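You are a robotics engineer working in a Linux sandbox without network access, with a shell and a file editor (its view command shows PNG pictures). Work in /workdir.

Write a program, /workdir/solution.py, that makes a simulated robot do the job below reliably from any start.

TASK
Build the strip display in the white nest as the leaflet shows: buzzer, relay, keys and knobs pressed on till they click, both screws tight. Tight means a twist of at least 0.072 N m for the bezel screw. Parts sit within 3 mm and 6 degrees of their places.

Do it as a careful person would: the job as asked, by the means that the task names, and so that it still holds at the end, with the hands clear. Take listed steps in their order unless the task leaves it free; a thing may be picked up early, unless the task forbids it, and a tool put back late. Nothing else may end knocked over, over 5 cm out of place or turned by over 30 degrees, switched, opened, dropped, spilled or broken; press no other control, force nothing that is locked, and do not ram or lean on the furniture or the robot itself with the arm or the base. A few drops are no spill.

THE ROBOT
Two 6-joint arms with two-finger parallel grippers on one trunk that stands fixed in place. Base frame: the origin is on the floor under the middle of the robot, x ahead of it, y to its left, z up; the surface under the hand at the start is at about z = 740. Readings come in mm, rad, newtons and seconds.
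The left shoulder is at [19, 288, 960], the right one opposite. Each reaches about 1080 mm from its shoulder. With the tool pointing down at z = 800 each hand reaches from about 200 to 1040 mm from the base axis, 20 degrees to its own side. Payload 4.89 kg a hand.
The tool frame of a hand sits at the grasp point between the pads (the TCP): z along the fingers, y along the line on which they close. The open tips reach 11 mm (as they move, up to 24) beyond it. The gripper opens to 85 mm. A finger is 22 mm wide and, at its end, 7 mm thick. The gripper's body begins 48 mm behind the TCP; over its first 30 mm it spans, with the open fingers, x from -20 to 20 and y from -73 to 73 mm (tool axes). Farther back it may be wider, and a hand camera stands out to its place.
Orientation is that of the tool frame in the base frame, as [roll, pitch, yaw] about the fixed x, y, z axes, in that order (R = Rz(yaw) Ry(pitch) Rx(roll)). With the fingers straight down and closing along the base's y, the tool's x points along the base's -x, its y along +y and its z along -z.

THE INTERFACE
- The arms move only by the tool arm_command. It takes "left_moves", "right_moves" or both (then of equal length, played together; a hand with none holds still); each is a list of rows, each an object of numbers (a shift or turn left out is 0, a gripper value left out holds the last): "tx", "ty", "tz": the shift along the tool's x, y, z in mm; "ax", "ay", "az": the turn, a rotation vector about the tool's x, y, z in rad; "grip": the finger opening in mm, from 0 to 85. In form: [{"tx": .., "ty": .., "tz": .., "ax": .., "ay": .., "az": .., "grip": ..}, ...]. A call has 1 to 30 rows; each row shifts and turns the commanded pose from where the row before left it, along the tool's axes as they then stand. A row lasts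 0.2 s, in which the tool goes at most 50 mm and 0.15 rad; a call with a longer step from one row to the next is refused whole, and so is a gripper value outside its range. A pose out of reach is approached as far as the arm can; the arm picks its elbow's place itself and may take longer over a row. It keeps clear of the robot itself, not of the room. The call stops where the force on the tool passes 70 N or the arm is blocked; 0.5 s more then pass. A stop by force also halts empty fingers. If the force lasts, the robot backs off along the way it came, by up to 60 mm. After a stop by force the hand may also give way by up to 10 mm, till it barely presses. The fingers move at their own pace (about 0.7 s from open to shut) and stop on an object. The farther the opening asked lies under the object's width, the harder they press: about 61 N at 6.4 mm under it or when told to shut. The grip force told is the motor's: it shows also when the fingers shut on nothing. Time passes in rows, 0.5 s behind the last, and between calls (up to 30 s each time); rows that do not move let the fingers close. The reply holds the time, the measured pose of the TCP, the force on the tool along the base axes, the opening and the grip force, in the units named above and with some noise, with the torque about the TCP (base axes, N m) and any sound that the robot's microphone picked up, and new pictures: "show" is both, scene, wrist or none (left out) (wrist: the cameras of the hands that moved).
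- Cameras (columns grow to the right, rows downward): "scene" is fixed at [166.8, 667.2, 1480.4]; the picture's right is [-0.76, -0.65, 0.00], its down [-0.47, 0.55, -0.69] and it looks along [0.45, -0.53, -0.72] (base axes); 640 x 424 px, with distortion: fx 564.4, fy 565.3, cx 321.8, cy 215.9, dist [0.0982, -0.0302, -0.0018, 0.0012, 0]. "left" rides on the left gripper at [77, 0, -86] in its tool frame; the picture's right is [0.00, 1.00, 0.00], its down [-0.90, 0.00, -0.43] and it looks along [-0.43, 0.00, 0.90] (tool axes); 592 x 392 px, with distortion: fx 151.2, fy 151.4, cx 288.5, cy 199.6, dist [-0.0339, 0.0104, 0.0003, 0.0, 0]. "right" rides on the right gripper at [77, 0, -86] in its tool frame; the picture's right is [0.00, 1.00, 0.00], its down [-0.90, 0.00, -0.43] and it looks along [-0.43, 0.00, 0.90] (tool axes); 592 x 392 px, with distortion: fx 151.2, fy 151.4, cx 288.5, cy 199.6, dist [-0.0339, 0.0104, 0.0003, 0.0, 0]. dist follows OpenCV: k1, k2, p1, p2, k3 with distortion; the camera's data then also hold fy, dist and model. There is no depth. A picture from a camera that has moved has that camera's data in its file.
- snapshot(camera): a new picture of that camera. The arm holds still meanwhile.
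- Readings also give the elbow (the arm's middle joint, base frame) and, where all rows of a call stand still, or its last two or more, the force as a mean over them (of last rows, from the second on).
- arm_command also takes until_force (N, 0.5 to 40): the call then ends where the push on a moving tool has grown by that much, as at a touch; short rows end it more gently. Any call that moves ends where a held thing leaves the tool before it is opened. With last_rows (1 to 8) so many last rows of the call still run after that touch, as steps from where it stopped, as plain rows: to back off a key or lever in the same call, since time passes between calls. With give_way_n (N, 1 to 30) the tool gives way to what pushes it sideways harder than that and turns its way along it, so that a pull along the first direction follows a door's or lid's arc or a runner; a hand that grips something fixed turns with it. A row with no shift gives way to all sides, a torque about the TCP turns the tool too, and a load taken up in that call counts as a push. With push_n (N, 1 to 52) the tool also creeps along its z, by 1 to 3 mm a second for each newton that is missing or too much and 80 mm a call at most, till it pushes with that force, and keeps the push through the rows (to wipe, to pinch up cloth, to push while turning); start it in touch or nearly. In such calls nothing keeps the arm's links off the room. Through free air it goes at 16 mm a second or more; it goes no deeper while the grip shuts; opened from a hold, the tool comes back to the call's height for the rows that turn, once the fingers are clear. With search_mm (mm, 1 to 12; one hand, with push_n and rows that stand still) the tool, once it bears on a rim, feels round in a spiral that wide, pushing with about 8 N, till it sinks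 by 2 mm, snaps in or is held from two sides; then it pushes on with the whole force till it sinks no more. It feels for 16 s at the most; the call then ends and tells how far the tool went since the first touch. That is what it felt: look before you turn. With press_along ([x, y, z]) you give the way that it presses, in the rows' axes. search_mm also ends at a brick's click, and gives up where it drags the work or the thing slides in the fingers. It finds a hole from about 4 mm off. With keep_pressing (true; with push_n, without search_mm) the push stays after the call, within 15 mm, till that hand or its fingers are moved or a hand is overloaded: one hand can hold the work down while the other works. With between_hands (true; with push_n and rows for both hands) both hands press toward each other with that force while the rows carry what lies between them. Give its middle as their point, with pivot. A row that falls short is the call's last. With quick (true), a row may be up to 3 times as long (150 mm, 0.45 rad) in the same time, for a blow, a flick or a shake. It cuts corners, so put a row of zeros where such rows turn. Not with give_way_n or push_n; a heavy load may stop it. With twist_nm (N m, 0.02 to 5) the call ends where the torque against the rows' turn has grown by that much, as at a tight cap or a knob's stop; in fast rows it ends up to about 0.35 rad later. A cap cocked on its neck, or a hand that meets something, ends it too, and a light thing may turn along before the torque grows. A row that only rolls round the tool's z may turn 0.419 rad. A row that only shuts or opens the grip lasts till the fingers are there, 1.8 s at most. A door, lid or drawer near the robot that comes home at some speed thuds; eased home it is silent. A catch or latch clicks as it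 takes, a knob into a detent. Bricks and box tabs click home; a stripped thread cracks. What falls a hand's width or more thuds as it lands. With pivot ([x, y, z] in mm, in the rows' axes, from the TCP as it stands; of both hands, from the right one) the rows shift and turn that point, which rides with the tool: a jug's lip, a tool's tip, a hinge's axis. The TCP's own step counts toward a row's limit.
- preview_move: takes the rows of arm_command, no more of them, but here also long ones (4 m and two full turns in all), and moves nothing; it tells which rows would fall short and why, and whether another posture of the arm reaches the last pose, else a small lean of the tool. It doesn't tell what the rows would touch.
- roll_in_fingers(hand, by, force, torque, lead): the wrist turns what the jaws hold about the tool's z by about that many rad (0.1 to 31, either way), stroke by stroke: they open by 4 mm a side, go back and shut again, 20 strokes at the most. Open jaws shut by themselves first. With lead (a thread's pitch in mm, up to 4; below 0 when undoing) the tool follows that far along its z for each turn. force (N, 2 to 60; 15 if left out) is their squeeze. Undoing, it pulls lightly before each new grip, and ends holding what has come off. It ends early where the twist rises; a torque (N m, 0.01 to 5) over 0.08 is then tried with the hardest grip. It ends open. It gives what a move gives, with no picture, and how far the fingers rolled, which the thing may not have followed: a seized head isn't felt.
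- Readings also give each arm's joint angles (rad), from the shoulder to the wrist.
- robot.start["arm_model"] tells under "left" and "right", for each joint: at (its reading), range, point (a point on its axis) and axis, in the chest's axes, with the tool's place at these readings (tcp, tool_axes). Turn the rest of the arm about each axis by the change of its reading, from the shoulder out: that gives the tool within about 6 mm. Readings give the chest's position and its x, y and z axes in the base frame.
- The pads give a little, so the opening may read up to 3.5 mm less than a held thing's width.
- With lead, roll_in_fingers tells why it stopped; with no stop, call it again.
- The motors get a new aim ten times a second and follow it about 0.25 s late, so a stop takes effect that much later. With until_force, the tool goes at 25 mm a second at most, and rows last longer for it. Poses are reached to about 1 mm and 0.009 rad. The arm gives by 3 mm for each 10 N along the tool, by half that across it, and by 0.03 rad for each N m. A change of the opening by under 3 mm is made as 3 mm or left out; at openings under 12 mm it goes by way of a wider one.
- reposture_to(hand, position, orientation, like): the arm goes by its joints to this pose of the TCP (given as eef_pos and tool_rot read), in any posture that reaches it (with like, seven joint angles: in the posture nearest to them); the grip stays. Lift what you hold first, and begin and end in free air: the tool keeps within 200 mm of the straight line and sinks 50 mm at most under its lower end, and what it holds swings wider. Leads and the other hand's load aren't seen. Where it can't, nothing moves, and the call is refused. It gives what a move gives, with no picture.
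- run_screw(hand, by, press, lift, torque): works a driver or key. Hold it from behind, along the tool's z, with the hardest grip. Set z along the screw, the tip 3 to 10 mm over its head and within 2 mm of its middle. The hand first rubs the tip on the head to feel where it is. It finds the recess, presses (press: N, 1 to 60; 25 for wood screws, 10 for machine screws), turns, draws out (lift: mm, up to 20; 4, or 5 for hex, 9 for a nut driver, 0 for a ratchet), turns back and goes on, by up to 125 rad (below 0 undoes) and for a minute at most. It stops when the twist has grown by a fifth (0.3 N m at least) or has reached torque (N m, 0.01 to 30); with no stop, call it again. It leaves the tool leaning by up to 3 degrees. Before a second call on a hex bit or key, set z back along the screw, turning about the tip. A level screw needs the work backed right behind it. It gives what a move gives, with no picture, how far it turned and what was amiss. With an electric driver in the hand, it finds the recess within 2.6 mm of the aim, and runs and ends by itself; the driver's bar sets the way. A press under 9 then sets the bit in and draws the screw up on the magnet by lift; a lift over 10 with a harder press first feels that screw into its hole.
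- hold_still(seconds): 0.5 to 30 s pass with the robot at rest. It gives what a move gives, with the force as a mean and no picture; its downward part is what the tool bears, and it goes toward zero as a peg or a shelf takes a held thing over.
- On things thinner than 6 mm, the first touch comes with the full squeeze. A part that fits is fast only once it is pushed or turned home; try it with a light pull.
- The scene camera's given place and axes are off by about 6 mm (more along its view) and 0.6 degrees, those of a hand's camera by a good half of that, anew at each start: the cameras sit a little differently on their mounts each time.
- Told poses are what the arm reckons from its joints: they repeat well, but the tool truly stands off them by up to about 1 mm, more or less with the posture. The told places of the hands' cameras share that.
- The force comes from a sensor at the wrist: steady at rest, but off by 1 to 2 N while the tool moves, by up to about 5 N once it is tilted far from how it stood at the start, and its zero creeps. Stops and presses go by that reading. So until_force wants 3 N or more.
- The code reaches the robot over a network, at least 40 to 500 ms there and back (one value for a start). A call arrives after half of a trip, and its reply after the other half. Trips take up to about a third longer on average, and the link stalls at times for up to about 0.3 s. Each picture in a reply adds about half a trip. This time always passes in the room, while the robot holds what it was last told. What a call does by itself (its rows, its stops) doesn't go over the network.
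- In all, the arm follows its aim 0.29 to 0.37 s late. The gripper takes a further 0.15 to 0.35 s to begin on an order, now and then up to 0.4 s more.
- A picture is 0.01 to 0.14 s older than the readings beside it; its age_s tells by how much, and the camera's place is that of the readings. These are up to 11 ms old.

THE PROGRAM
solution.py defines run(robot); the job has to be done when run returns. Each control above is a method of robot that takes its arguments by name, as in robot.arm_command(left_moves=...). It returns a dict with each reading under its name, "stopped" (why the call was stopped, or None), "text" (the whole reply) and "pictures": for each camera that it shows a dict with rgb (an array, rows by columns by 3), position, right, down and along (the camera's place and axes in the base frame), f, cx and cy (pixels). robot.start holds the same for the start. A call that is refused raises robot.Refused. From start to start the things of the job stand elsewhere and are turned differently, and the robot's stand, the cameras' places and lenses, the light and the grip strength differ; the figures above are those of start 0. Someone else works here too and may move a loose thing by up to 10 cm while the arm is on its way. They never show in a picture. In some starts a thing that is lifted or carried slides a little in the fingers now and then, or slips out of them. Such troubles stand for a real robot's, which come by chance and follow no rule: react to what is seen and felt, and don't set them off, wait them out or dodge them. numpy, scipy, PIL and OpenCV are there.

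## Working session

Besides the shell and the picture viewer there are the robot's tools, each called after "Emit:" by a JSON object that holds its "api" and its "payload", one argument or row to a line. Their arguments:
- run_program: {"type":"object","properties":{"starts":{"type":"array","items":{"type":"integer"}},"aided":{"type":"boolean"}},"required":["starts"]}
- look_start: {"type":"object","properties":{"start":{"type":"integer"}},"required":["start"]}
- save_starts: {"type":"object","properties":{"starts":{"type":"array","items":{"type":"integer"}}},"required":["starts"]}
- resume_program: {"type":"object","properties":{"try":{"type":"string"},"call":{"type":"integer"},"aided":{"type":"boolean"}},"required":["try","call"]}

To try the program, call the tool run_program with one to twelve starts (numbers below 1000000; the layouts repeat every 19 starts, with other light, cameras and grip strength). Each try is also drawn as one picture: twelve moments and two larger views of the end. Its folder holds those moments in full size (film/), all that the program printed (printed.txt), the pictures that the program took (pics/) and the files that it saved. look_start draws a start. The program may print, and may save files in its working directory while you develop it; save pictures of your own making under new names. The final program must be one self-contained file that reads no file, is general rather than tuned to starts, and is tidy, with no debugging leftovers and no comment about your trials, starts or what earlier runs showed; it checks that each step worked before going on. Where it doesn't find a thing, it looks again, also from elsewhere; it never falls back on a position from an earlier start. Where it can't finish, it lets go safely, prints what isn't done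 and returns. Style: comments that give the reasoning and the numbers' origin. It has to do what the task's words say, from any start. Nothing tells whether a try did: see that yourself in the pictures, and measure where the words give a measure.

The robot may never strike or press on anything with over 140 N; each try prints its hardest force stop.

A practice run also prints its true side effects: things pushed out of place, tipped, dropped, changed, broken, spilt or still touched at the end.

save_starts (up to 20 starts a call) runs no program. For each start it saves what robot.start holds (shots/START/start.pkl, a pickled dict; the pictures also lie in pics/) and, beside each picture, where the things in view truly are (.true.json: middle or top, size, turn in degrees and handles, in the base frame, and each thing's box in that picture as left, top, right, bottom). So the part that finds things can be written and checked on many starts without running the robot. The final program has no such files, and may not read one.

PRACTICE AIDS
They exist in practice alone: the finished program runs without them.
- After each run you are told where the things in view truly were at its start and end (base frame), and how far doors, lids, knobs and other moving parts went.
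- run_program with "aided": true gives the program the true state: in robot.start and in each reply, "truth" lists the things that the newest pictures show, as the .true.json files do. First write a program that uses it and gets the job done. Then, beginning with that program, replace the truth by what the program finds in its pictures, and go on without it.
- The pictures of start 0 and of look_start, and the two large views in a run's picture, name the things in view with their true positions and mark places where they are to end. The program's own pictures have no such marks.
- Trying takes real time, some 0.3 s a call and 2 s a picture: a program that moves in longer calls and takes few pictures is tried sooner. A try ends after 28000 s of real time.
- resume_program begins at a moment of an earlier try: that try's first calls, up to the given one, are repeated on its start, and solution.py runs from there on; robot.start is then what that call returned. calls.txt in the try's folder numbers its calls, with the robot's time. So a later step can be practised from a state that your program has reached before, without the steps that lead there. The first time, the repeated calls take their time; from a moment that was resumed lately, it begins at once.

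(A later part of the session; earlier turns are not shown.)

```bash
cd /workdir && cat dev/s0*.py dev/s1*.py dev/s2*.py
```

```text
"""Builds the strip display in the white nest, in the leaflet's order.

The hand cameras find every thing on the blue table, by its colour against the table's and then by laying
its edges on the pictures. Each move is checked against a model of the room. Each part is looked at twice
before it is gripped, and checked by depth, sound and picture once it is put on. Units: mm, rad, N."""

import math
from contextlib import suppress
from dataclasses import dataclass
from functools import cache, cached_property, partial
from itertools import islice, product

import cv2
import numpy as np
from scipy import ndimage, optimize
from scipy.spatial.transform import Rotation

PI = math.pi


class Trouble(Exception):
    """A step didn't work as planned; it may be tried again."""


class NoWay(Trouble):
    """An arm can't get to a pose; nothing has moved."""


class Missing(Trouble):
    """The table holds no part of the kind sought."""


class Stuck(Exception):
    """A step can't be done."""


# ----------------------------------------------------------------------------------------------
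# Rigid motions (4 x 4)
# ----------------------------------------------------------------------------------------------

def frame(shift=(0, 0, 0), turn=(0, 0, 0)):
    """The motion with that shift and that rotation vector."""
    T = np.eye(4)
    T[:3, :3] = cv2.Rodrigues(np.array(turn, float))[0]
    T[:3, 3] = shift
    return T


def at(x=0.0, y=0.0, z=0.0, yaw=0.0):
    return frame((x, y, z), (0, 0, yaw))


def pitched(angle):
    return frame(turn=(0, angle, 0))


def inv(T):
    out = np.eye(4)
    out[:3, :3] = T[:3, :3].T
    out[:3, 3] = -T[:3, :3].T @ T[:3, 3]
    return out


def apply(T, points):
    return np.asarray(points, float) @ T[:3, :3].T + T[:3, 3]


def shifted(T, shift):
    """T moved along the base axes."""
    out = T.copy()
    out[:3, 3] += shift
    return out


def raised(T, height):
    return shifted(T, (0, 0, height))


def rotvec(T):
    return Rotation.from_matrix(T[:3, :3]).as_rotvec()


def heading(v):
    return math.atan2(v[1], v[0])


def wrap(angle, period=2 * PI):
    return (angle + period / 2) % period - period / 2


def size(v):
    return np.linalg.norm(v, axis=-1)


def unit(v):
    v = np.asarray(v, float)
    return v / np.maximum(size(v), 1e-9)[..., None]


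def grid(middle, half, step, z):
    """Points on a level plane: x grows with the row, y with the column."""
    half = np.broadcast_to(half, 2)
    xs, ys = (middle[i] + np.arange(-half[i], half[i] + step / 2, step) for i in (0, 1))
    return np.stack(np.broadcast_arrays(xs[:, None], ys[None], float(z)), -1)


# ----------------------------------------------------------------------------------------------
# Pictures
# ----------------------------------------------------------------------------------------------

class View:
    """A hand camera's picture, with its lens. Its pose (axes: right, down, along) follows the calibration."""

    def __init__(self, picture, arm, told, gap):
        self.rgb = np.ascontiguousarray(picture["rgb"][..., :3]).astype(np.float32)
        self.focal = np.array([picture["f"], picture.get("fy", picture["f"])], float)
        self.centre = np.array([picture["cx"], picture["cy"]]) - 0.5     # told from the picture's corner, not the first pixel
        self.dist = np.array(picture.get("dist", np.zeros(5)), float)
        self.arm, self.told, self.hand = arm, told, hand_shape(gap)

    @property
    def tool(self):
        return shifted(self.told, -self.arm.offset)

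    @property
    def pose(self):
        return self.tool @ self.arm.mount

    @property
    def eye(self):
        return self.pose[:3, 3]

    def pixels(self, q):
        """Pixels of points given in the camera's axes."""
        z = np.maximum(q[..., 2], 1e-3)
        x, y = np.clip(q[..., 0] / z, -4, 4), np.clip(q[..., 1] / z, -4, 4)
        k1, k2, p1, p2, k3 = self.dist
        r2 = x * x + y * y
        k = 1 + r2 * (k1 + r2 * (k2 + r2 * k3))
        bent = np.stack([x * k + 2 * p1 * x * y + p2 * (r2 + 2 * x * x),
                         y * k + p1 * (r2 + 2 * y * y) + 2 * p2 * x * y], -1)
        return bent * self.focal + self.centre

    def project(self, points):
        return self.pixels(apply(inv(self.pose), points))

    def inside(self, uv, margin):
        h, w = self.rgb.shape[:2]
        return np.all((uv >= margin) & (uv <= (w - 1 - margin, h - 1 - margin)), axis=-1)

    def shows(self, points, covers=(), grow=2.0):
        """Which of a list of points are in the picture, and hidden neither by the hand nor by these things."""
        seen, back = self.inside(self.project(points), 2), inv(self.tool)
        seen[seen] = ~self.hand.hides(apply(back, points[seen]), apply(back, self.eye), grow)
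        seen[seen] = in_sight(points[seen], self.eye, covers, grow)
        return seen

    def on_level(self, points, z):
        """Where the lines of sight through these points meet the level z."""
        return self.eye + (points - self.eye) * (self.eye[2] - z) / (self.eye[2] - points[..., 2:])

    def slant(self, points):
        """The tangent of the angle between the line of sight and the plumb line."""
        return size((points - self.eye)[..., :2]) / np.maximum(self.eye[2] - points[..., 2], 1e-3)

    @cached_property
    def tint(self):
        """Each pixel's lightness, warmth (red over blue) and greenness, as logarithms against the table's.

        Light and colour cast multiply the colours, so they drop out. The table is known as the coolest
        large surface under the camera; its colour is then followed across the picture."""
        c = np.log(cv2.GaussianBlur(self.rgb, (0, 0), 0.5) + 6)
        tint = np.stack([c.mean(2), c[..., 0] - c[..., 2], c[..., 1] - (c[..., 0] + c[..., 2]) / 2], -1)
        small = cv2.resize(tint, None, fx=0.25, fy=0.25, interpolation=cv2.INTER_AREA)
        below = grid(self.eye + (80, 0, 0), (220, 280), 10, TABLE).reshape(-1, 3)
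        found = sample(small, self.project(below[self.shows(below)]) / 4)
        found = found[found[:, 0] >= np.percentile(found[:, 0], 25)]
        table = np.median(found[found[:, 1] <= np.percentile(found[:, 1], 35)], 0)
        bare = ((size(small[..., 1:] - table[1:]) < 0.08) & (abs(small[..., 0] - table[0]) < 0.5)).astype(np.float32)
        local = ((cv2.GaussianBlur(small * bare[..., None], (0, 0), 4) + 0.02 * table)
                 / (cv2.GaussianBlur(bare, (0, 0), 4)[..., None] + 0.02))
        return (tint - cv2.resize(local, tint.shape[1::-1])).astype(np.float32)

    def tint_at(self, points):
        return sample(self.tint, self.project(points))


def in_sight(points, eye, things, grow=2.0):
    """Which of a list of points none of these things hides from the eye."""
    seen = np.ones(len(points), bool)
    for thing in things:
        back = inv(thing.pose)
        seen[seen] = ~thing.shape.hides(apply(back, points[seen]), apply(back, eye), grow)
    return seen


def sample(image, uv, smooth=cv2.INTER_LINEAR):
    """The image at an array of pixels."""
    flat = np.asarray(uv, np.float32).reshape(-1, 2)
    rows = np.pad(flat, ((0, 256 - len(flat) % 256), (0, 0))).reshape(-1, 256, 2)
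    out = cv2.remap(image, rows, None, smooth, borderMode=cv2.BORDER_REPLICATE)
    return out.reshape(-1, 3)[:len(flat)].reshape(uv.shape[:-1] + (3,))


def dimple(view, face, radii):
    """How much darker than all round it a dot near the middle of that face is: over 0.15 where it has a bore."""
    middles = grid((0, 0), 1.5, 0.5, 0).reshape(-1, 1, 3)
    ring = np.array([(math.cos(a), math.sin(a), 0) for a in np.arange(0, 2 * PI, PI / 6)])
    dot, rim = (view.tint_at(apply(face, middles + ring * (*r, 0)))[..., 0] for r in ((0.6, 0.6), radii))
    return (rim.min(1) - dot.mean(1)).max()


def plan_view(views, points, covers=()):
    """The tints at a grid of points, mostly from the camera that stood most nearly above; and which were seen."""
    total, weight = np.zeros(points.shape), np.zeros(points.shape[:-1])
    for view in views:
        slant = view.slant(points)
        seen = slant < 1.5
        # Where a known thing lies anywhere along the line of sight, the pixel tells nothing new.
        seen[seen] = view.shows(view.on_level(points[seen], TABLE), covers)
        w = np.exp(-6 * slant[seen])
        total[seen] += w[:, None] * view.tint_at(points[seen])
        weight[seen] += w
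    return (total / np.maximum(weight, 1e-12)[..., None]).astype(np.float32), weight > 0


# ----------------------------------------------------------------------------------------------
# Shapes, and fitting their edges to pictures
# ----------------------------------------------------------------------------------------------

class Shape:
    """A part as boxes and upright cylinders, with the edges that show on it."""

    def __init__(self, step=3.0, padding=0.0):
        self.step, self.padding = step, padding     # padding: how far it may reach beyond its solids
        self.points, self.tangents, self.signs = np.zeros((0, 3)), np.zeros((0, 3)), np.zeros(0)
        self.boxes, self.cylinders, self.box_outlines, self.outlines = [], [], [], []

    def _add(self, points, tangents, sign):
        self.points = np.vstack([self.points, points])
        self.tangents = np.vstack([self.tangents, tangents])
        self.signs = np.r_[self.signs, np.full(len(points), sign)]
        return self

    def line(self, a, b, sign=0):
        """sign: 0 for any step in colour, 1 for a thin bright line."""
        a, b = np.array(a, float), np.array(b, float)
        n = max(1, round(size(b - a) / self.step - 0.4))
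        return self._add(a + np.outer((np.arange(n) + 1) / (n + 1), b - a), np.tile(unit(b - a), (n, 1)), sign)

    def rect(self, x, y, z, length, width, sign=0):
        corners = [(x + i * length / 2, y + j * width / 2, z) for i, j in ((-1, -1), (1, -1), (1, 1), (-1, 1))]
        for i in range(4):
            self.line(corners[i], corners[(i + 1) % 4], sign)
        return self

    def circle(self, x, y, z, radius):
        n = 4 * max(2, round(PI / 2 * radius / self.step))
        a = np.arange(n) * 2 * PI / n
        return self._add(np.c_[x + radius * np.cos(a), y + radius * np.sin(a), np.full(n, z)],
                         np.c_[-np.sin(a), np.cos(a), np.zeros(n)], 0)

    def box(self, x, y, z0, z1, length, width, edges="top"):
        self.boxes.append([x - length / 2, y - width / 2, z0, x + length / 2, y + width / 2, z1])
        if "outline" in edges:
            self.box_outlines.append(np.reshape(self.boxes[-1], (2, 3)))
        if "top" in edges:
            self.rect(x, y, z1, length, width)
        if "foot" in edges:
            self.rect(x, y, z0, length, width)
        if "side" in edges:
            for i in (-1, 1):
                for j in (-1, 1):
                    corner = (x + i * length / 2, y + j * width / 2)
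                    self.line((*corner, z0), (*corner, z1))
        return self

    def cylinder(self, x, y, z0, z1, radius, edges="top"):
        self.cylinders.append([x, y, z0, z1, radius])
        if "top" in edges:
            self.circle(x, y, z1, radius)
        if "foot" in edges:
            self.circle(x, y, z0, radius)
        if "side" in edges:
            self.outlines.append((x, y, z0, z1, radius))
        return self

    def edges(self, eye):
        """Points, tangents and kinds of the edges, with the outlines as seen from eye."""
        extra = Shape(self.step)
        for ends in self.box_outlines:      # an edge is on the outline where just one of its faces shows
            facing = np.array([eye < ends[0], eye > ends[1]])
            for k, i, j in np.ndindex(3, 2, 2):
                a, b, line = (k + 1) % 3, (k + 2) % 3, ends.copy()
                if facing[i, a] != facing[j, b]:
                    line[:, a], line[:, b] = ends[i, a], ends[j, b]
                    extra.line(*line)
        for x, y, z0, z1, radius in self.outlines:
            far = math.hypot(eye[0] - x, eye[1] - y)
            if far > 3 * radius:
                for side in (-1, 1):
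                    a = heading((eye[0] - x, eye[1] - y)) + side * math.acos(radius / far)
                    foot = (x + radius * math.cos(a), y + radius * math.sin(a))
                    extra.line((*foot, z0), (*foot, z1))
        return (np.vstack([self.points, extra.points]), np.vstack([self.tangents, extra.tangents]),
                np.r_[self.signs, extra.signs])

    @cached_property
    def bounds(self):
        """The lowest and the highest corner of the box round it all."""
        corners = [c for b in self.boxes for c in (b[:3], b[3:])]
        corners += [c for x, y, z0, z1, r in self.cylinders for c in ((x - r, y - r, z0), (x + r, y + r, z1))]
        return np.min(corners, 0), np.max(corners, 0)

    def hides(self, points, eye, grow=-0.03):
        """Which points (all in the shape's axes) lie behind its solids, these grown by so many mm."""
        d, grow = eye - points, grow + self.padding * (grow >= 0)
        d = np.where(np.abs(d) < 1e-6, 1e-6, d)

        def through(low, high):
            t0, t1 = (low - grow - points) / d, (high + grow - points) / d
            return np.maximum(np.minimum(t0, t1).max(1), 0) < np.minimum(np.maximum(t0, t1).min(1), 1)

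        near = through(*self.bounds)
        points, d = points[near], d[near]
        hidden = np.zeros(len(points), bool)
        if not len(points):
            return near
        for box in np.array(self.boxes):
            hidden |= through(box[:3], box[3:])
        flat = (d[:, :2] ** 2).sum(1)
        for x, y, z0, z1, radius in self.cylinders:
            o = points[:, :2] - (x, y)
            mid = -(o * d[:, :2]).sum(1) / flat
            half = np.sqrt(np.maximum(mid ** 2 - ((o ** 2).sum(1) - (radius + grow) ** 2) / flat, 0))
            t0, t1 = (z0 - grow - points[:, 2]) / d[:, 2], (z1 + grow - points[:, 2]) / d[:, 2]
            hidden |= (np.maximum(np.maximum(mid - half, np.minimum(t0, t1)), 0)
                       < np.minimum(np.minimum(mid + half, np.maximum(t0, t1)), 1))
        near[near] = hidden
        return near

    def distance(self, points):
        """How far each point (in the shape's axes) is from its solids; 0 inside."""
        least = np.full(len(points), np.inf)
        for box in np.array(self.boxes):
            least = np.minimum(least, box_distance(points, box[:3], box[3:]))
        for x, y, z0, z1, radius in self.cylinders:
            out = np.maximum(size(points[:, :2] - (x, y)) - radius, 0)
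            least = np.minimum(least, np.hypot(out, points[:, 2] - np.clip(points[:, 2], z0, z1)))
        return np.maximum(least - self.padding, 0)


def box_points(low, high, step):
    """Points all over a box's faces."""
    axes = [np.linspace(a, b, 2 + int((b - a) / step - 0.01)) for a, b in zip(low, high)]
    points = np.stack(np.meshgrid(*axes), -1).reshape(-1, 3)
    return points[((points == low) | (points == high)).any(1)]


def box_distance(points, low, high):
    return size(points - np.clip(points, low, high))


def seen_edges(view, shape, to_camera, covers):
    """The shape's edge points that the picture shows. covers: (shape, its pose in the camera's axes)."""
    eye = inv(to_camera)[:3, 3]
    points, tangents, signs = shape.edges(eye)
    q = apply(to_camera, points)
    uv = view.pixels(q)
    along = view.pixels(apply(to_camera, points + 0.1 * tangents)) - uv
    keep = (q[:, 2] > 10) & view.inside(uv, 6) & ~shape.hides(points, eye)
    keep &= size(along) > 0.03 * view.focal[0] / np.maximum(q[:, 2], 10)
    for cover, pose in covers:
        back = inv(pose)
        keep &= ~cover.hides(apply(back, q), back[:3, 3], 1.2)
    along = unit(along)
    return np.flatnonzero(keep), points[keep], uv[keep], np.c_[-along[keep, 1], along[keep, 0]], signs[keep]


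def find_edges(view, uv, normals, signs, reach):
    """How far along each normal, within reach pixels, the edge lies, and how strong it is."""
    if not len(uv):
        return np.zeros(0), np.zeros(0)
    s = np.arange(-reach - 3, reach + 3.01, 0.25)
    across = uv[:, None] + s[None, :, None] * normals[:, None]
    along = np.c_[normals[:, 1], -normals[:, 0]][:, None]
    profile = sum(sample(view.rgb, across + k * along, cv2.INTER_CUBIC) for k in (-0.8, 0, 0.8)) / 3
    ridge = -32 * ndimage.gaussian_filter1d(profile.mean(2), 3.2, axis=1, order=2)

    def sharpness(levels):
        slope = 4 * ndimage.gaussian_filter1d(levels, 2.0, axis=1, order=1)
        return np.where(signs[:, None] == 1, ridge, np.sqrt((slope ** 2).mean(2)))

    strength = sharpness(profile)
    peak = np.zeros_like(strength, bool)
    peak[:, 1:-1] = (strength[:, 1:-1] >= strength[:, :-2]) & (strength[:, 1:-1] > strength[:, 2:])
    # Of several edges in reach, a strong and near one is taken.
    score = np.where(peak & (np.abs(s) <= reach), np.sqrt(np.maximum(strength, 0)) * np.exp(-(s / reach) ** 2), 0)
    best, rows = np.clip(score.argmax(1), 4, len(s) - 5), np.arange(len(uv))
    # A lens spreads light, which goes with the square of the grey level. In grey levels, an edge would lie up to
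    # half a pixel toward its dark side.
    in_light = sharpness(profile ** 2)
    true = np.where(np.abs(s - s[best, None]) < 0.8, in_light, -np.inf).argmax(1)
    left, top, right = (in_light[rows, true + k] for k in (-1, 0, 1))
    offset = s[true] + np.clip((left - right) / np.minimum(left - 2 * top + right, -1e-6), -1, 1) / 8
    found = score[rows, best] > 0
    return np.where(found, offset, 0), np.where(found, strength[rows, best], 0)


@dataclass
class Fit:
    values: np.ndarray
    spread: np.ndarray      # of each value, from the scatter of the edges
    share: float            # of the edge points in view, those found within a pixel
    count: int              # edge points in view


def fit(scene, sigma, reaches=(6, 4, 2.5, 1.5, 1.5)):
    """Finds the values (start: zeros, expected size: sigma) that lay the shapes' edges on the pictures'.

    scene(values) lists (view, shape, the shape's pose in the camera's axes, covers)."""
    sigma = np.array(sigma, float)
    x = np.zeros(len(sigma))
    info, share, count = np.diag(sigma ** -2.0), 0.0, 0
    for reach in reaches:
        marks, strengths = [], []
        for view, shape, pose, covers in scene(x):
            _, points, uv, normals, signs = seen_edges(view, shape, pose, covers)
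            offset, strength = find_edges(view, uv, normals, signs, reach)
            marks.append((points, normals, uv + offset[:, None] * normals))
            strengths.append(strength)
        strength = np.concatenate(strengths)
        count = len(strength)
        if count < 4:
            return Fit(x, sigma, 0.0, count)

        def misses(values):
            return np.concatenate([((view.pixels(apply(pose, points)) - goal) * normals).sum(1)
                                   for (view, _, pose, _), (points, normals, goal) in zip(scene(values), marks)])

        r = misses(x)
        J = np.array([(misses(x + 1e-4 * np.eye(len(x))[i]) - r) / 1e-4 for i in range(len(x))]).T
        # The grain makes slopes of about 2 grey levels a pixel; an edge is placed to about 0.4 pixel.
        trust = np.clip((strength - 2) / 6, 0, 1) / 0.4 ** 2
        step = np.zeros(len(x))
        for scale in (reach, reach / 2, reach / 3, reach / 4, reach / 4):
            w = trust / (1 + ((r + J @ step) / scale) ** 2)
            info = J.T @ (J * w[:, None]) + np.diag(sigma ** -2.0)
            step = -np.linalg.solve(info, J.T @ (w * r) + x / sigma ** 2)
        x = x + step
        share = float(np.mean((np.abs(r + J @ step) < 1) & (strength > 3)))
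    return Fit(x, np.sqrt(np.diag(np.linalg.inv(info))), share, count)



# ----------------------------------------------------------------------------------------------
# The things. Sizes and tints are measured on the things themselves. Each has its origin under its
# middle, z up and x along the strip, away from the orange tab.
# ----------------------------------------------------------------------------------------------

TABLE = 740.0
NEST_TOP = 12.0
PINS = [(-70.0, -15.0), (-70.0, 15.0), (32.0, -15.0), (32.0, 15.0)]
SWITCHES = {"red key": (50.0, 12.0), "blue key": (50.0, -12.0), "white key": (67.0, 0.0)}
BUZZER_PEG, RELAY_PEG, SCREEN_X = -52.0, -27.5, -19.0
SHAFT_X, SCREW_X = 92.0, 112.0
DRIVER_X, DRIVER_TIP = 42.0, 5.0        # the drivers stand this far from their block's middle, this high
LEAFLET_LEAN = 0.54


def nest_shape():
    s = Shape().box(0, 0, 0, NEST_TOP, 299, 95).rect(-128.5, 0, NEST_TOP, 12, 22)
    for j in (-1, 1):
        for i in (-1, 1):
            s.box(i * 86.7, j * 32.7, NEST_TOP, 17, 62.6, 13.3, "")
        s.box(-129, j * 18.2, NEST_TOP, 17, 13, 13.8, "")
    return s.box(129, 0, NEST_TOP, 17, 13, 50, "")


def housing_shape():
    s = Shape(2.0).rect(0, 0, 13.6, 239.6, 48.2, sign=1).box(-127.5, 0, 0, 8.3, 11, 18)
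    s.box(0, 0, 0, 2, 241, 50, "")
    for i in (-1, 1):
        s.box(0, i * 24.1, 0, 13.5, 241.6, 2, "").box(i * 119.8, 0, 0, 13.5, 2, 50.2, "")
        s.cylinder(i * SCREW_X, 0, 2, 30.8, 5.35).circle(i * SCREW_X, 0, 30.8, 2.1)
    for x, y in PINS:
        s.cylinder(x, y, 2, 28, 2, "")
    for x, side in product((-97, -35, 60, 97), (-1.75, 1.75)):      # the ribs under the board
        s.line((x + side, -17, 9), (x + side, 17, 9))
    return s


def board_shape():
    s = Shape(2.0).box(0, 0, 0, 2, 208, 43).box(3, 0, 2, 12.1, 21.6, 15.9)
    s.cylinder(BUZZER_PEG, 0, 2, 7.5, 2.3).box(RELAY_PEG, 0, 2, 6, 10, 5.6)
    for x, y in SWITCHES.values():
        s.box(x, y, 2, 5.4, 8, 8)
    for i in (-1, 1):
        s.box(i * SHAFT_X, 0, 2, 8.1, 11.8, 11.8).cylinder(i * SHAFT_X, 0, 8.1, 34, 2.8, "")
    for x, y in PINS:
        s.circle(x, y, 2, 2.35)
    return s


def screen_shape():
    s = Shape(2.0).box(0, 0, 0, 7.5, 114.4, 43).rect(0, 0, 8, 92.6, 38.3)
    for x, y in PINS:
        s.circle(x - SCREEN_X, y, 7.5, 2.5)
    return s


def bezel_shape():
    s = Shape(2.0).box(0, 0, 0, 25, 248.4, 58, "outline").rect(SCREEN_X, 0, 25, 88.2, 34)
    for x, y in SWITCHES.values():
        s.circle(x, y, 25, 6.5)
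    for i in (-1, 1):
        s.circle(i * SHAFT_X, 0, 25, 4.2).circle(i * SCREW_X, 0, 25, 2.66)
    return s


def block_shape():
    """The tool block, with the hand driver that stays in it."""
    return Shape(4.0).box(0, 0, 0, 70, 190, 70, "top side").cylinder(DRIVER_X, 0, 70, 197, 16, "")


def driver_shape():
    """The electric driver, from its tip up. The box that has its rounded body's outline is 1.3 mm smaller all round.

    It has a black panel on two sides and a cross on top."""
    s = Shape(2.0, padding=1.3).box(0, 0, 115, 219.7, 39.4, 39.4, "outline")
    s.cylinder(0, 0, 78, 115, 14, "").cylinder(0, 0, 0, 78, 3, "")
    for i in (-1, 1):
        s.line((i * 2, 0, 221.6), (i * 7, 0, 221.6), sign=1).line((0, i * 2, 221.6), (0, i * 7, 221.6), sign=1)
        for y, z in ((-13.2, 127.2), (13.2, 191.9)):
            s.line((i * 21.3, -13.2, z), (i * 21.3, 13.2, z)).line((i * 21.3, y, 127.2), (i * 21.3, y, 191.9))
    return s


def leaflet_shape():
    """The leaflet's stand, as steps under the leaning face, padded to 5 mm beyond it. The origin is on its front edge."""
    s = Shape(6.0, padding=13)
    back, top = 265 * math.tan(LEAFLET_LEAN), 265
    s.line((0, -209, 0), (0, 209, 0)).line((0, -209, 0), (back, -209, top)).line((0, 209, 0), (back, 209, top))
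    for share in np.arange(1, 25) / 24:
        s.box(back * share + 100, 0, 0, top * share, 200, 402, "")
    return s


def round_shape(radius, height, edges="top foot side"):
    return Shape(1.0).cylinder(0, 0, 0, height, radius, edges)


SHAPES = {
    "nest": nest_shape(), "housing": housing_shape(), "board": board_shape(), "screen": screen_shape(),
    "bezel": bezel_shape(), "block": block_shape(), "driver": driver_shape(), "leaflet": leaflet_shape(),
    "holder": Shape(2.0).box(0, 0, 0, 13, 90, 40),
    "buzzer": round_shape(7, 10), "spacer": round_shape(6, 11).circle(0, 0, 11, 2.5),
    "relay": Shape(1.0).box(0, 0, 0, 10, 17, 13, "top foot side"), "knob": round_shape(11.3, 15, "").circle(0, 0, 15, 10.5),
    "screw": round_shape(2, 16, "side").cylinder(0, 0, 16, 20, 4.5, "top foot"),
    **{key: round_shape(5.5, 24) for key in SWITCHES}, "lump": round_shape(9, 15),
}

# How a thing lies on its side: its pose over the spot under its middle, with its top toward x. A screw rests on
# head and tip, so its axis rises by 9 degrees; its spot is under the head.
LYING = {
    "screw": at(z=4.7) @ pitched(math.radians(81)) @ at(z=-18),
    **{kind: at(z=SHAPES[kind].bounds[1][1]) @ pitched(PI / 2) @ at(z=-SHAPES[kind].bounds[1][2] / 2, yaw=PI / 2)
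       for kind in (*SWITCHES, "spacer", "buzzer", "knob", "relay")},
}

# The parts with a bore in the foot alone, and the half axes of a ring on the foot just outside it.
BORED = {"buzzer": (4.5, 4.5), "relay": (7, 4.8), "knob": (6, 6), **{key: (3, 3) for key in SWITCHES}}

# Lightness, warmth and greenness against the blue table; anything grey is 0.27 warmer than that.
WHITE, GREY, BLACK = (0.25, 0.27, -0.03), (-0.08, 0.28, -0.04), (-0.8, 0.26, -0.04)
GREEN, ORANGE, YELLOW = (-0.62, 0.08, 0.36), (-0.3, 0.9, -0.1), (-0.1, 1.15, 0.28)
RED, BLUE, GLASS = (-0.52, 0.95, -0.39), (-0.44, -0.57, -0.14), (-0.92, 0.08, -0.11)


def tip_length(gap):
    """How far the finger tips reach beyond the TCP at that opening; they swing on an arc."""
    return float(np.interp(gap, (0, 12, 20, 40, 60, 85), (23.6, 24, 23.7, 22, 18.2, 10.5)))


def hand_shape(gap):
    """The hand in the tool's axes: pads, the ribs behind them, links, knuckles and palm."""
    tip, s = tip_length(gap), Shape()
    for j in (-1, 1):
        s.box(0, j * (gap / 2 + 3.5), tip - 38, tip, 21, 7, "").box(0, j * (gap / 2 + 10), tip - 45, tip - 6, 14, 6.6, "")
        s.box(0, j * (gap / 2 + 7), tip - 55, tip - 38, 38, 14, "").box(0, j * (gap / 2 + 20), tip - 62, tip - 41, 27, 20, "")
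        s.box(0, j * (gap / 10 + 38), -80, tip - 57, 38, gap / 5 + 36, "")
    return s.box(0, 0, -100, -56, 50, 70, "")


class Thing:
    """A thing of a known kind, at its pose in the base frame."""

    def __init__(self, kind, pose, seen_from=0.0, hemmed=False):
        self.kind, self.pose, self.shape = kind, pose, SHAPES[kind]
        self.seen_from = seen_from      # how far away the camera was that placed it
        self.hemmed = hemmed            # it borders on another thing, and may be a mere strip of shadow

    @property
    def upright(self):
        return self.pose[2, 2] > 0.7

    @property
    def middle(self):
        return apply(self.pose, np.mean(self.shape.bounds, 0))

    @property
    def radius(self):
        return size(self.shape.bounds[1] - self.shape.bounds[0]) / 2

    @property
    def perched(self):
        """Whether it rests on something, and not flat on the table."""
        return self.middle[2] > TABLE + 14 if self.radius < 20 else abs(self.pose[2, 3] - TABLE) > 1e-3

    @property
    def corners(self):
        return apply(self.pose, box_points(*self.shape.bounds, 1000))

    def distance(self, points):
        return self.shape.distance(apply(inv(self.pose), points))


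def align(things, views, covers, sigma, reaches=(4, 2.5, 1.5, 1.5), axes=None):
    """Moves the things together so that their edges lie on the pictures'. Gives the motion and the fit.

    sigma: the expected shift and turn, along these axes (the base's if none) at the first thing's middle."""
    pivot = np.eye(4) if axes is None else axes.copy()
    pivot[:3, 3] = things[0].middle
    near = [c for c in covers if c not in things
            and size(c.middle - pivot[:3, 3]) < c.radius + things[0].radius + 100]
    cameras = [inv(view.pose) for view in views]
    fixed = [[(view.hand, inv(view.arm.mount))] + [(c.shape, camera @ c.pose) for c in near]
             for view, camera in zip(views, cameras)]

    def motion(values):
        return pivot @ frame(values[:3], values[3:]) @ inv(pivot)

    def scene(values):
        out, moved = [], motion(values)
        for view, camera, hiding in zip(views, cameras, fixed):
            placed = [(thing.shape, camera @ moved @ thing.pose) for thing in things]
            out += [(view, *placed[i], hiding + placed[:i] + placed[i + 1:]) for i in range(len(placed))]
        return out

    found = fit(scene, np.maximum(sigma, 1e-4), reaches)
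    return motion(found.values), found


def on_plane(shift, turn):
    """The sigma of a thing that slides and turns on a level surface."""
    return shift, shift, 0.3, 0, 0, turn
```

```bash
cd /workdir; cat dev/s3*.py
```

```text
# ----------------------------------------------------------------------------------------------
# Finding things in pictures
# ----------------------------------------------------------------------------------------------

# The large things, in the order in which they are sought: the height, length and width of the face that
# shows from above, and its tint (the screen's glass mirrors the lamps, so it has none).
LARGE = {
    "nest": (12, 299, 95, WHITE), "block": (70, 190, 70, None), "leaflet": (0, 30, 418, WHITE),
    "bezel": (25, 248, 58, BLACK), "board": (2, 208, 43, GREEN), "housing": (10, 242, 50, GREY),
    "holder": (13, 90, 40, WHITE), "screen": (8, 114, 43, None),
}

# Coloured spots that tell one end of a thing from the other.
MARKS = {
    "nest": [((-128.5, 0, 12), ORANGE)], "housing": [((-127.5, 0, 8), ORANGE)],
    "board": [((50, 12, 5), RED), ((50, -12, 5), BLUE)],
    "block": [((-DRIVER_X, 0, z), RED) for z in (125, 170, 220)] + [((DRIVER_X, 0, z), YELLOW) for z in (125, 180)],
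}


def bareness(tint):
    """1 on the bare table, also in a shadow, and 0 on anything else."""
    return np.exp(-(size(tint[..., 1:]) / 0.14) ** 2 - (np.minimum(tint[..., 0] + 0.3, 0) / 0.3) ** 2)


def likeness(tint, colour):
    return np.exp(-size((tint - colour) / (0.45, 0.25, 0.2)) ** 2)


def shows_colour(tint, colour):
    """1 where the tint has that strong hue, however light or dark; 0 on grey and on other hues."""
    hue, wanted = (tint - GREY)[..., 1:], unit(np.subtract(colour, GREY)[1:])
    return np.clip(hue @ wanted / 0.35 - 0.2, 0, 1) * np.clip((unit(hue) @ wanted - 0.85) / 0.1, 0, 1) * (bareness(tint) < 0.3)


def find_table(views):
    """The table's outline, as half planes (nx, ny, d): nx x + ny y < d on the table."""
    points = grid((620, 0), (450, 700), 3, TABLE)
    tint, seen = plan_view(views, points)
    labels, count = ndimage.label(ndimage.binary_opening(seen & (bareness(tint) > 0.45), iterations=4))
    if not count:
        raise Trouble("the table isn't seen")
    bare = points[labels == np.bincount(labels[labels > 0]).argmax()][:, :2]
    corners = cv2.approxPolyDP(cv2.convexHull(bare.astype(np.float32)), 5, True)[:, 0]
    normals = unit(np.roll(corners, -1, 0) - corners) @ np.array([[0, -1], [1, 0]])
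    return np.c_[normals, (normals * corners).sum(1)]


def inward(outline, points):
    """How far inside the table's outline these points lie."""
    return (outline[:, 2] - np.asarray(points)[..., :2] @ outline[:, :2].T).min(-1)


def best_places(layers, cells, period):
    """The best few (score, row, column, yaw) for a pattern. layers: maps that are to be high, each with the
    function that says where, given points in the pattern's axes. cells: the maps' grid round the origin."""
    best, best_yaw = np.zeros(layers[0][0].shape, np.float32), np.zeros(layers[0][0].shape)
    for yaw in np.arange(0, period, 0.07):
        score, turned = 1, apply(at(yaw=-yaw), cells)[..., :2]
        for values, where in layers:
            mask = where(turned).astype(np.float32)
            score = score * cv2.filter2D(values.astype(np.float32), -1, mask / mask.sum(), borderType=cv2.BORDER_CONSTANT)
        best_yaw[score > best] = yaw
        best = np.maximum(best, score)
    peaks = np.argwhere((best == ndimage.maximum_filter(best, 15)) & (best > max(0.06, 0.6 * best.max())))
    return sorted(((best[i, j], i, j, best_yaw[i, j]) for i, j in peaks), reverse=True)[:3]


def marks_match(thing, views):
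    """How well the thing's coloured spots show where they should, from 0 to 1."""
    spots = [(apply(thing.pose, [point]), colour) for point, colour in MARKS.get(thing.kind, ())]
    found = [shows_colour(view.tint_at(p)[0], colour) for view in views for p, colour in spots if view.shows(p)[0]]
    return np.mean(found) if found else 0.0


def find_large(kind, views, known, outline, middle=(620, 0), half=(420, 680)):
    """The large thing of that kind, standing on the table in that area; None if it isn't there."""
    height, length, width, colour = LARGE[kind]
    points = grid(middle, half, 4, TABLE + height)
    tint, seen = plan_view(views, points, known)
    bare, depth = bareness(tint), inward(outline, points)
    filled = (1 - bare) * (1 if colour is None else 0.3 + 0.7 * likeness(tint, colour))

    def outside(p):     # of the leaflet, only the foot of the face counts
        return (np.abs(p - (length / 2 if kind == "leaflet" else 0, 0)) - (length / 2, width / 2)).max(-1)

    def ring(p):
        return (np.abs(outside(p) - 9) < 5) & (p[..., 0] < (length if kind == "leaflet" else np.inf))

    layers = [(np.where(depth < -10, 0, np.where(seen, filled, 0.2)), lambda p: outside(p) < -1),
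              (np.where(seen & (depth > 0), bare, 0.7), ring)]
    if kind == "block":
        # Only where a driver stands does its colour show at every height.
        levels = [plan_view(views, grid(middle, half, 4, TABLE + z))[0] for z in (125, 155, 185)]
        red, yellow = (np.mean([shows_colour(level, c) for level in levels], 0) for c in (RED, YELLOW))
        layers[1:] = [(red, lambda p: size(p + (DRIVER_X, 0)) < 20), (yellow, lambda p: size(p - (DRIVER_X, 0)) < 15)]
    cells = grid((0, 0), 4 * (math.hypot(length, width) // 8 + 6), 4, 0)
    best, best_score = None, 0.9
    for match, i, j, yaw in best_places(layers, cells, 2 * PI if kind in ("leaflet", "block") else PI):
        near = sorted(views, key=lambda view: size(view.eye[:2] - points[i, j, :2]))[:3]
        for turn in (0, PI) if kind in ("nest", "bezel", "board", "housing") else (0,):
            thing = Thing(kind, at(*points[i, j, :2], TABLE, yaw + turn))
            motion, found = align([thing], near, known, on_plane(6, 0.06), (5, 3, 2, 1.5))
            thing.pose = motion @ thing.pose
            thing.pose[2, 3] = TABLE
            score = match + found.share + 0.5 * marks_match(thing, near)
            taken = any(other.radius > 20 and other.distance(thing.middle[None])[0] < 3 for other in known)
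            if score > best_score and found.count > 30 and not taken:
                best, best_score = thing, score
    return best


def find_fallen(last, views, known, chance):
    """A large part near where it was last, also where it rests askew on other things; None if it isn't there."""
    kind = last.kind
    height, length, width, colour = LARGE[kind]
    tall = [thing for thing in known if thing.kind in ("block", "driver", "leaflet")]
    cells = grid((0, 0), 4 * (math.hypot(length, width) // 8 + 6), 4, 0)

    def outside(p):
        return (np.abs(p) - (length / 2, width / 2)).max(-1)

    def laid_on(pose, reaches):
        thing = Thing(kind, pose)
        motion, found = align([thing], views, known, (6, 6, 8, 0.15, 0.08, 0.06), reaches, pose)
        thing.pose = motion @ pose
        # Edges that other things hide can't speak against a pose, so the more are hidden, the less it counts.
        shown = min(1, found.count / len(views) / len(thing.shape.points))
        if not thing.upright or thing.corners[:, 2].min() < TABLE - 8:
            return 0, thing
        return found.share * shown ** 0.4 + 0.3 * marks_match(thing, views), thing

    poses = [last.pose]
    for lift in range(5, 60, 10):       # the work is 55 mm high
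        points = grid(last.middle, 280, 4, TABLE + height + lift)
        tint, seen = plan_view(views, points, tall)
        maps = [np.where(seen, likeness(tint, colour or GLASS) * (1 - bareness(tint)), 0.2)]
        if lift < 10:       # glare may hide its colour, but it shows on the table all the same
            tint, seen = plan_view(views, points, known)
            maps.append(np.where(seen, 1 - bareness(tint), 0.3))
        for like in maps:
            layers = [(like, lambda p: outside(p) < -1), (1 - like, lambda p: np.abs(outside(p) - 9) < 5)]
            poses += [at(*points[i, j, :2], TABLE + lift, yaw) for _, i, j, yaw in best_places(layers, cells, PI)]
    fits = [laid_on(pose, (8, 6, 4, 3, 2, 1.5)) for pose in poses]
    # Near the right place a wrong slope or the wrong end fits fairly too: the best fits are shaken and laid on anew.
    for shake in np.linspace(1.5, 0.4, 200):
        fits.sort(key=lambda pair: -pair[0])
        pose = fits[int(chance.exponential(3 * shake)) % len(fits)][1].pose @ at(yaw=PI * (chance.random() < 0.3))
        new = laid_on(pose @ frame(*shake * chance.normal(0, ((10, 3, 4), (0.2, 0.02, 0.02)))), (4, 2.5, 1.5, 1.5))
        twins = [pair for pair in fits if size(pair[1].corners - new[1].corners).max() < 4]
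        fits = [pair for pair in fits if pair not in twins] + [max(twins + [new], key=lambda pair: pair[0])]
    score, best = max(fits, key=lambda pair: pair[0])
    log("   fallen", best.middle, best.pose[2, :2], round(score, 2))
    if best.corners[:, 2].max() < TABLE + best.shape.bounds[1][2] + 3.5:
        best.pose = at(*best.pose[:2, 3], TABLE, heading(best.pose[:3, 0]))       # it lies flat on the table
    return best if score > 0.7 else None


def tops_under(points, things):
    """These points of a grid, each set on the highest of the upright things under it, or on the table."""
    top = np.full(points.shape[:-1], TABLE)
    for thing in things:
        xy = apply(inv(thing.pose), points)[..., :2]
        solids = [(box_distance(xy, box[:2], box[3:5]) == 0, box[5]) for box in thing.shape.boxes]
        solids += [(size(xy - (x, y)) < radius, z) for x, y, _, z, radius in thing.shape.cylinders]
        for inside, z in solids:
            top[inside] = np.maximum(top[inside], thing.pose[2, 3] + z)
    return np.dstack([points[..., :2], top])


def change(was, now):
    """How much a tint has changed, other than to the bare table's. Shadows change the lightness, so the hue counts more."""
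    return size((now - was) * (1, 1.5, 1.5)) * (1 - bareness(now))


def find_change(pairs, built):
    """The place just over the nest or the work where most has changed, and by how much.

    pairs: two pairs of pictures, each from one place, from before and after a small part fell."""
    surface = tops_under(apply(built[0].pose, grid((0, 0), (160, 56), 1, 0)), built)
    points = np.array([surface + (0, 0, z) for z in (3, 6, 9, 12)])
    # Thin lines are left out: they show where the work has shifted a little.
    both = np.min([change(before.tint_at(points), after.tint_at(points)) for before, after in pairs], 0)
    both = ndimage.grey_opening(both, (1, 3, 3))
    both = ndimage.gaussian_filter(np.minimum(both, 0.5), (0, 3, 3)) * (surface[..., 2] > TABLE)
    log("   stray", points[np.unravel_index(both.argmax(), both.shape)], both.max())
    return points[np.unravel_index(both.argmax(), both.shape)], both.max()


def place_stray(kind, place, pairs, views, built):
    """The small part at that place, in any posture, and whether the change plainly has its shape.

    What has changed in the pairs is its outline from two sides. Its edges are then laid on the other views too."""
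    steel = kind == "screw"     # it has no steady edges, so its height is taken from what it lies on
    ground = tops_under(place[None, None], built)[0, 0, 2]
    if steel:
        place = np.r_[place[:2], ground + 3.5]
    around, shape, outlines = grid(place, 24, 1, place[2]).reshape(-1, 3), SHAPES[kind], []
    views, core = views + [after for _, after in pairs], size(around - place) < 7
    for pair in pairs:
        was, now = (view.tint_at(around) for view in pair)
        changed = change(was, now)
        if steel:       # on a dark ground it shows bright, and what has darkened is its shadow
            changed = np.minimum(changed, 0.5) * ((was[:, 0] > -0.4) | (now[:, 0] > was[:, 0]))
        # Colours bleed, so the outline lies where the change is half of that on the part itself.
        full = max(0.15, np.percentile(changed[core], 75))
        mask = np.clip(4 * changed / full - 1.5, 0, 1)
        # Before a ground of its own colour, it changes nothing.
        colour = np.average(now[core], 0, changed[core] ** 2 + 1e-6)
        weight = np.maximum(mask, np.clip(4 * change(was, colour) / full - 1.5, 0.1, 1))
        seen = pair[1].shows(around + 0.03 * (pair[1].eye - around), built, 0.5)        # 4 mm up, just before the part
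        outlines.append((pair[1].on_level(around[seen], TABLE), pair[1].eye, mask[seen], weight[seen]))

    def misfit(pose):
        back = inv(pose)
        return sum(weight @ (shape.hides(apply(back, ends), apply(back, eye), 0.2) - mask) ** 2
                   for ends, eye, mask, weight in outlines) / sum(mask.sum() + 1 for _, _, mask, _ in outlines)

    def refined(pose):
        steps = np.vstack([np.zeros(3), np.diag([3, 3, 3 * (not steel)])])
        shift = optimize.minimize(lambda shift: misfit(shifted(pose, shift)), np.zeros(3), method="Nelder-Mead",
                                  options={"initial_simplex": steps, "xatol": 0.3, "fatol": 0.005}).x
        thing, share = Thing(kind, shifted(pose, shift)), 0
        if not steel:
            motion, found = align([thing], views, built, (1, 1, 2, 0.1, 0.1, 0.1), (2.5, 1.5, 1.5))
            thing.pose, share = motion @ thing.pose, found.share
        # It can't reach into anything, and few rest askew.
        inner = apply(thing.pose, [(0, 0, z) for z in np.linspace(3, shape.bounds[1][2] - 3, 5)])
        sunk = np.any([other.distance(inner) < 1 for other in built] + [inner[:, 2] < TABLE + 1], 0).mean()
        return misfit(thing.pose) - 0.5 * share + 0.5 * sunk + 0.05 * (0.2 < abs(thing.pose[2, 2]) < 0.97), thing

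    yaws = np.arange(0, 2 * PI, PI / 12)
    halves = yaws if steel else yaws[:12]
    poses = [at(yaw=yaw) for yaw in (halves if kind == "relay" else [0])] + [at(yaw=yaw) @ LYING[kind] for yaw in halves]
    poses += [at(yaw=yaw) @ pitched(slope) for yaw in yaws[::2] for slope in (0.55, 1.1)]
    # How far it lies along the line of sight is the least sure.
    sight = unit(np.mean([after.eye for _, after in pairs], 0) - place)
    poses = [shifted(pose, place + far * sight - Thing(kind, pose).middle) for pose in poses for far in (0, 12)[:2 - steel]]
    best = min(map(refined, poses + [at(*place[:2], ground)]), key=lambda pair: pair[0])[1]
    log("  placed", best.middle, best.pose[:3, 2], round(misfit(best.pose), 2))
    return best, misfit(best.pose) < (0.8 if steel else 0.55)


@dataclass
class Spot:
    """A patch on the table that isn't the table's colour."""
    place: np.ndarray
    yaw: float
    length: float
    width: float
    tint: np.ndarray
    cut: float          # the share of its rim that borders on something hidden

    @property
    def kind(self):
        """What small part it looks like, if any. The limits lie half way between the parts' tints and sizes."""
        light, warm, green = self.tint
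        if self.length > 38 or (green > 0.15 and warm < 0.55):
            return None
        if warm < -0.25:
            return "blue key"
        if green < -0.18 and warm > 0.3:
            return "red key"
        if warm > 0.42 - 0.3 * min(light, 0):
            return "relay" if green > 0.12 * warm else "spacer"
        if self.width > max(16.5, 0.82 * self.length):
            return "knob"
        if light < -0.55 and self.width > max(6, 0.45 * self.length):
            return "buzzer"
        if light > -0.2 and warm > 0.19 and self.width > 9.5:
            return "white key"
        return "screw" if warm > 0.05 and self.length < 28 else None

    @property
    def strange(self):
        """Too large for a small part, and no shadow."""
        return self.length > 38 and self.width > 14 and size(self.tint[1:]) > 0.15


def hull_of(bare):
    """The table is convex, so the hull of its bare part leaves out the floor beyond its edge."""
    corners = cv2.convexHull(np.argwhere(bare)[:, ::-1].astype(np.int32))
    return cv2.fillConvexPoly(np.zeros(bare.shape, np.uint8), corners, 1) > 0


def find_spots(view, known, outline):
    """The patches that a picture shows beside the known things, strongest colour first."""
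    height = view.eye[2] - TABLE
    step = height / 170                                     # about a pixel
    points = grid(view.eye, 1.2 * height, step, TABLE + 5)  # half way up a small part
    tint, seen = plan_view([view], points)
    seen[seen] = view.shows(view.on_level(points[seen], TABLE), known, 1 + 1.5 * step)
    smooth = cv2.GaussianBlur(tint, (0, 0), 0.8)
    # A thing differs from the table in hue (1 for a grey one), or is darker than any shadow.
    strength = np.maximum(size(smooth[..., 1:]) / GREY[1], -2 * smooth[..., 0] - 0.9)
    bare = ndimage.binary_opening(seen & (strength < 0.3) & (inward(outline, points) > -10), iterations=2)
    if bare.sum() < 100:
        return []
    free = seen & ndimage.binary_erosion(hull_of(bare))
    border = ~ndimage.binary_erosion(seen)
    peaks = free & (strength == ndimage.maximum_filter(np.where(free, strength, 0), 5)) & (strength > 0.22)
    hue, spots = unit(smooth[..., 1:]), []

    def spread_from(seed, where):
        labels, _ = ndimage.label(free & where)
        return ndimage.binary_fill_holes(labels == labels[seed])

    for seed in sorted(map(tuple, np.argwhere(peaks)), key=lambda seed: -strength[seed]):
        if not free[seed]:
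            continue
        patch = spread_from(seed, strength > 0.5 * min(strength[seed], 0.9))
        if size(smooth[seed][1:]) > 0.45:
            # A coloured thing ends where its own hue does. A mere dot of colour is the black buzzer's brass.
            coloured = spread_from(seed, (hue @ hue[seed] > 0.85) & (strength > 0.5 * strength[seed]))
            if coloured.sum() * step ** 2 > 60 or np.median(smooth[patch, 0]) > -0.6:
                patch = coloured
        area, inner = patch.sum() * step ** 2, ndimage.distance_transform_edt(patch)
        free &= ~ndimage.binary_dilation(patch, iterations=4)       # colours bleed by a few pixels
        if area > 20 and inner.max() > 1.2:
            xy = points[patch][:, :2]
            spread, axes = np.linalg.eigh(np.cov(xy.T))
            spots.append(Spot(xy.mean(0), heading(axes[:, 1]), math.sqrt(12 * spread[1]), (2 * inner.max() - 1) * step,
                              np.median(tint[inner > 0.3 * inner.max()], 0), border[inner == 1].mean()))
    return spots


def place_screw(view, spot, covers):
    """A lying screw's pose near that spot, and how well it fits (0 to 1).

    Its bright steel has no steady edges, so its outline is laid on how much of the table's blue is covered."""
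    square = grid(spot, 25, 0.5, TABLE + 3.8)
    tint = view.tint_at(square)
    blue = np.exp(tint[..., 0]) * (1 - tint[..., 1] / GREY[1])
    covered = np.clip((0.65 - blue) / 0.4, 0, 1)        # a shadow takes a third of the blue at most
    seen = view.shows(view.on_level(square.reshape(-1, 3), TABLE), covers, 1.5).reshape(blue.shape)
    bare = ndimage.binary_opening((covered < 0.2) & (bareness(tint) > 0.4) | ~seen, iterations=3)
    table = hull_of(bare) if bare.any() else bare
    beyond = 0.5 * ndimage.distance_transform_edt(~table)
    points, covered = square[seen & table], covered[seen & table]
    xy = points[:, :2]
    near = covered * (size(xy - spot[:2]) < 14)
    if near.sum() < 20:
        return at(*spot[:2], TABLE) @ LYING["screw"], 0.0

    def outline_of(values):
        """The lens blurs the head's corners off: it shows as an oval of 7 x 8.4 mm."""
        along, across = apply(inv(at(*values[:2], 0, values[2])), points)[:, :2].T
        head = 3.8 * (np.hypot((along + 0.8) / 3.5, across / 4.2) - 1)
        return np.clip(0.5 - np.minimum(head, np.maximum(abs(along + 9) - 9, abs(across) - 2)) / 1.2, 0, 1)

    def misfit(values):
        """The shank may overhang the table's edge, but not the heavy head."""
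        overhang = ndimage.map_coordinates(beyond, (values[:2, None] - square[0, 0, :2, None]) / 0.5, order=1, mode="nearest")
        return ((outline_of(values) - covered) ** 2).sum() + 100 * overhang[0]

    def refined(yaw):
        first = np.r_[middle + 6 * np.array([math.cos(yaw), math.sin(yaw)]), yaw]
        return optimize.minimize(misfit, first, method="Nelder-Mead", options={
            "initial_simplex": first + np.vstack([np.zeros(3), np.diag([1.5, 1.5, 0.15])]), "xatol": 0.01, "fatol": 0.1})

    middle = near @ xy / near.sum()
    longest = heading(np.linalg.eigh(np.cov(xy.T, aweights=near))[1][:, 1])
    best = min(refined(longest), refined(longest + PI), key=lambda result: result.fun).x
    model, close = outline_of(best), size(xy - best[:2] + 7 * np.array([math.cos(best[2]), math.sin(best[2])])) < 15
    overlap = np.minimum(model, covered)[close].sum() / (np.maximum(model, covered)[close].sum() + 1)
    return at(*best[:2], TABLE, best[2]) @ LYING["screw"], overlap


def place_again(thing, view, covers):
    """Lays a thing that rests on the table on a new picture. Gives its pose and how well it fits (0 to 1)."""
    covers = [cover for cover in covers if cover is not thing]
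    if thing.kind == "screw":
        return place_screw(view, thing.middle, covers)
    motion, found = align([thing], [view], covers, on_plane(2, 0.1 if thing.radius < 20 else 0.03))
    pose = motion @ thing.pose
    pose[2, 3] = thing.pose[2, 3]
    return pose, found.share * min(1, found.count / 20)


def postures(kind, place, yaw):
    """The ways in which a small part may rest with its middle there, the likelier ones first."""
    yaws = yaw + np.arange(0, PI, PI / 6)
    upright = [at(*place[:2], TABLE, a) for a in (yaws if kind == "relay" else [0])]
    lying = [at(*place[:2], TABLE, a) @ LYING[kind] for a in yaws]
    return lying[:1] if kind == "screw" else lying + upright if kind in SWITCHES else upright + lying
```

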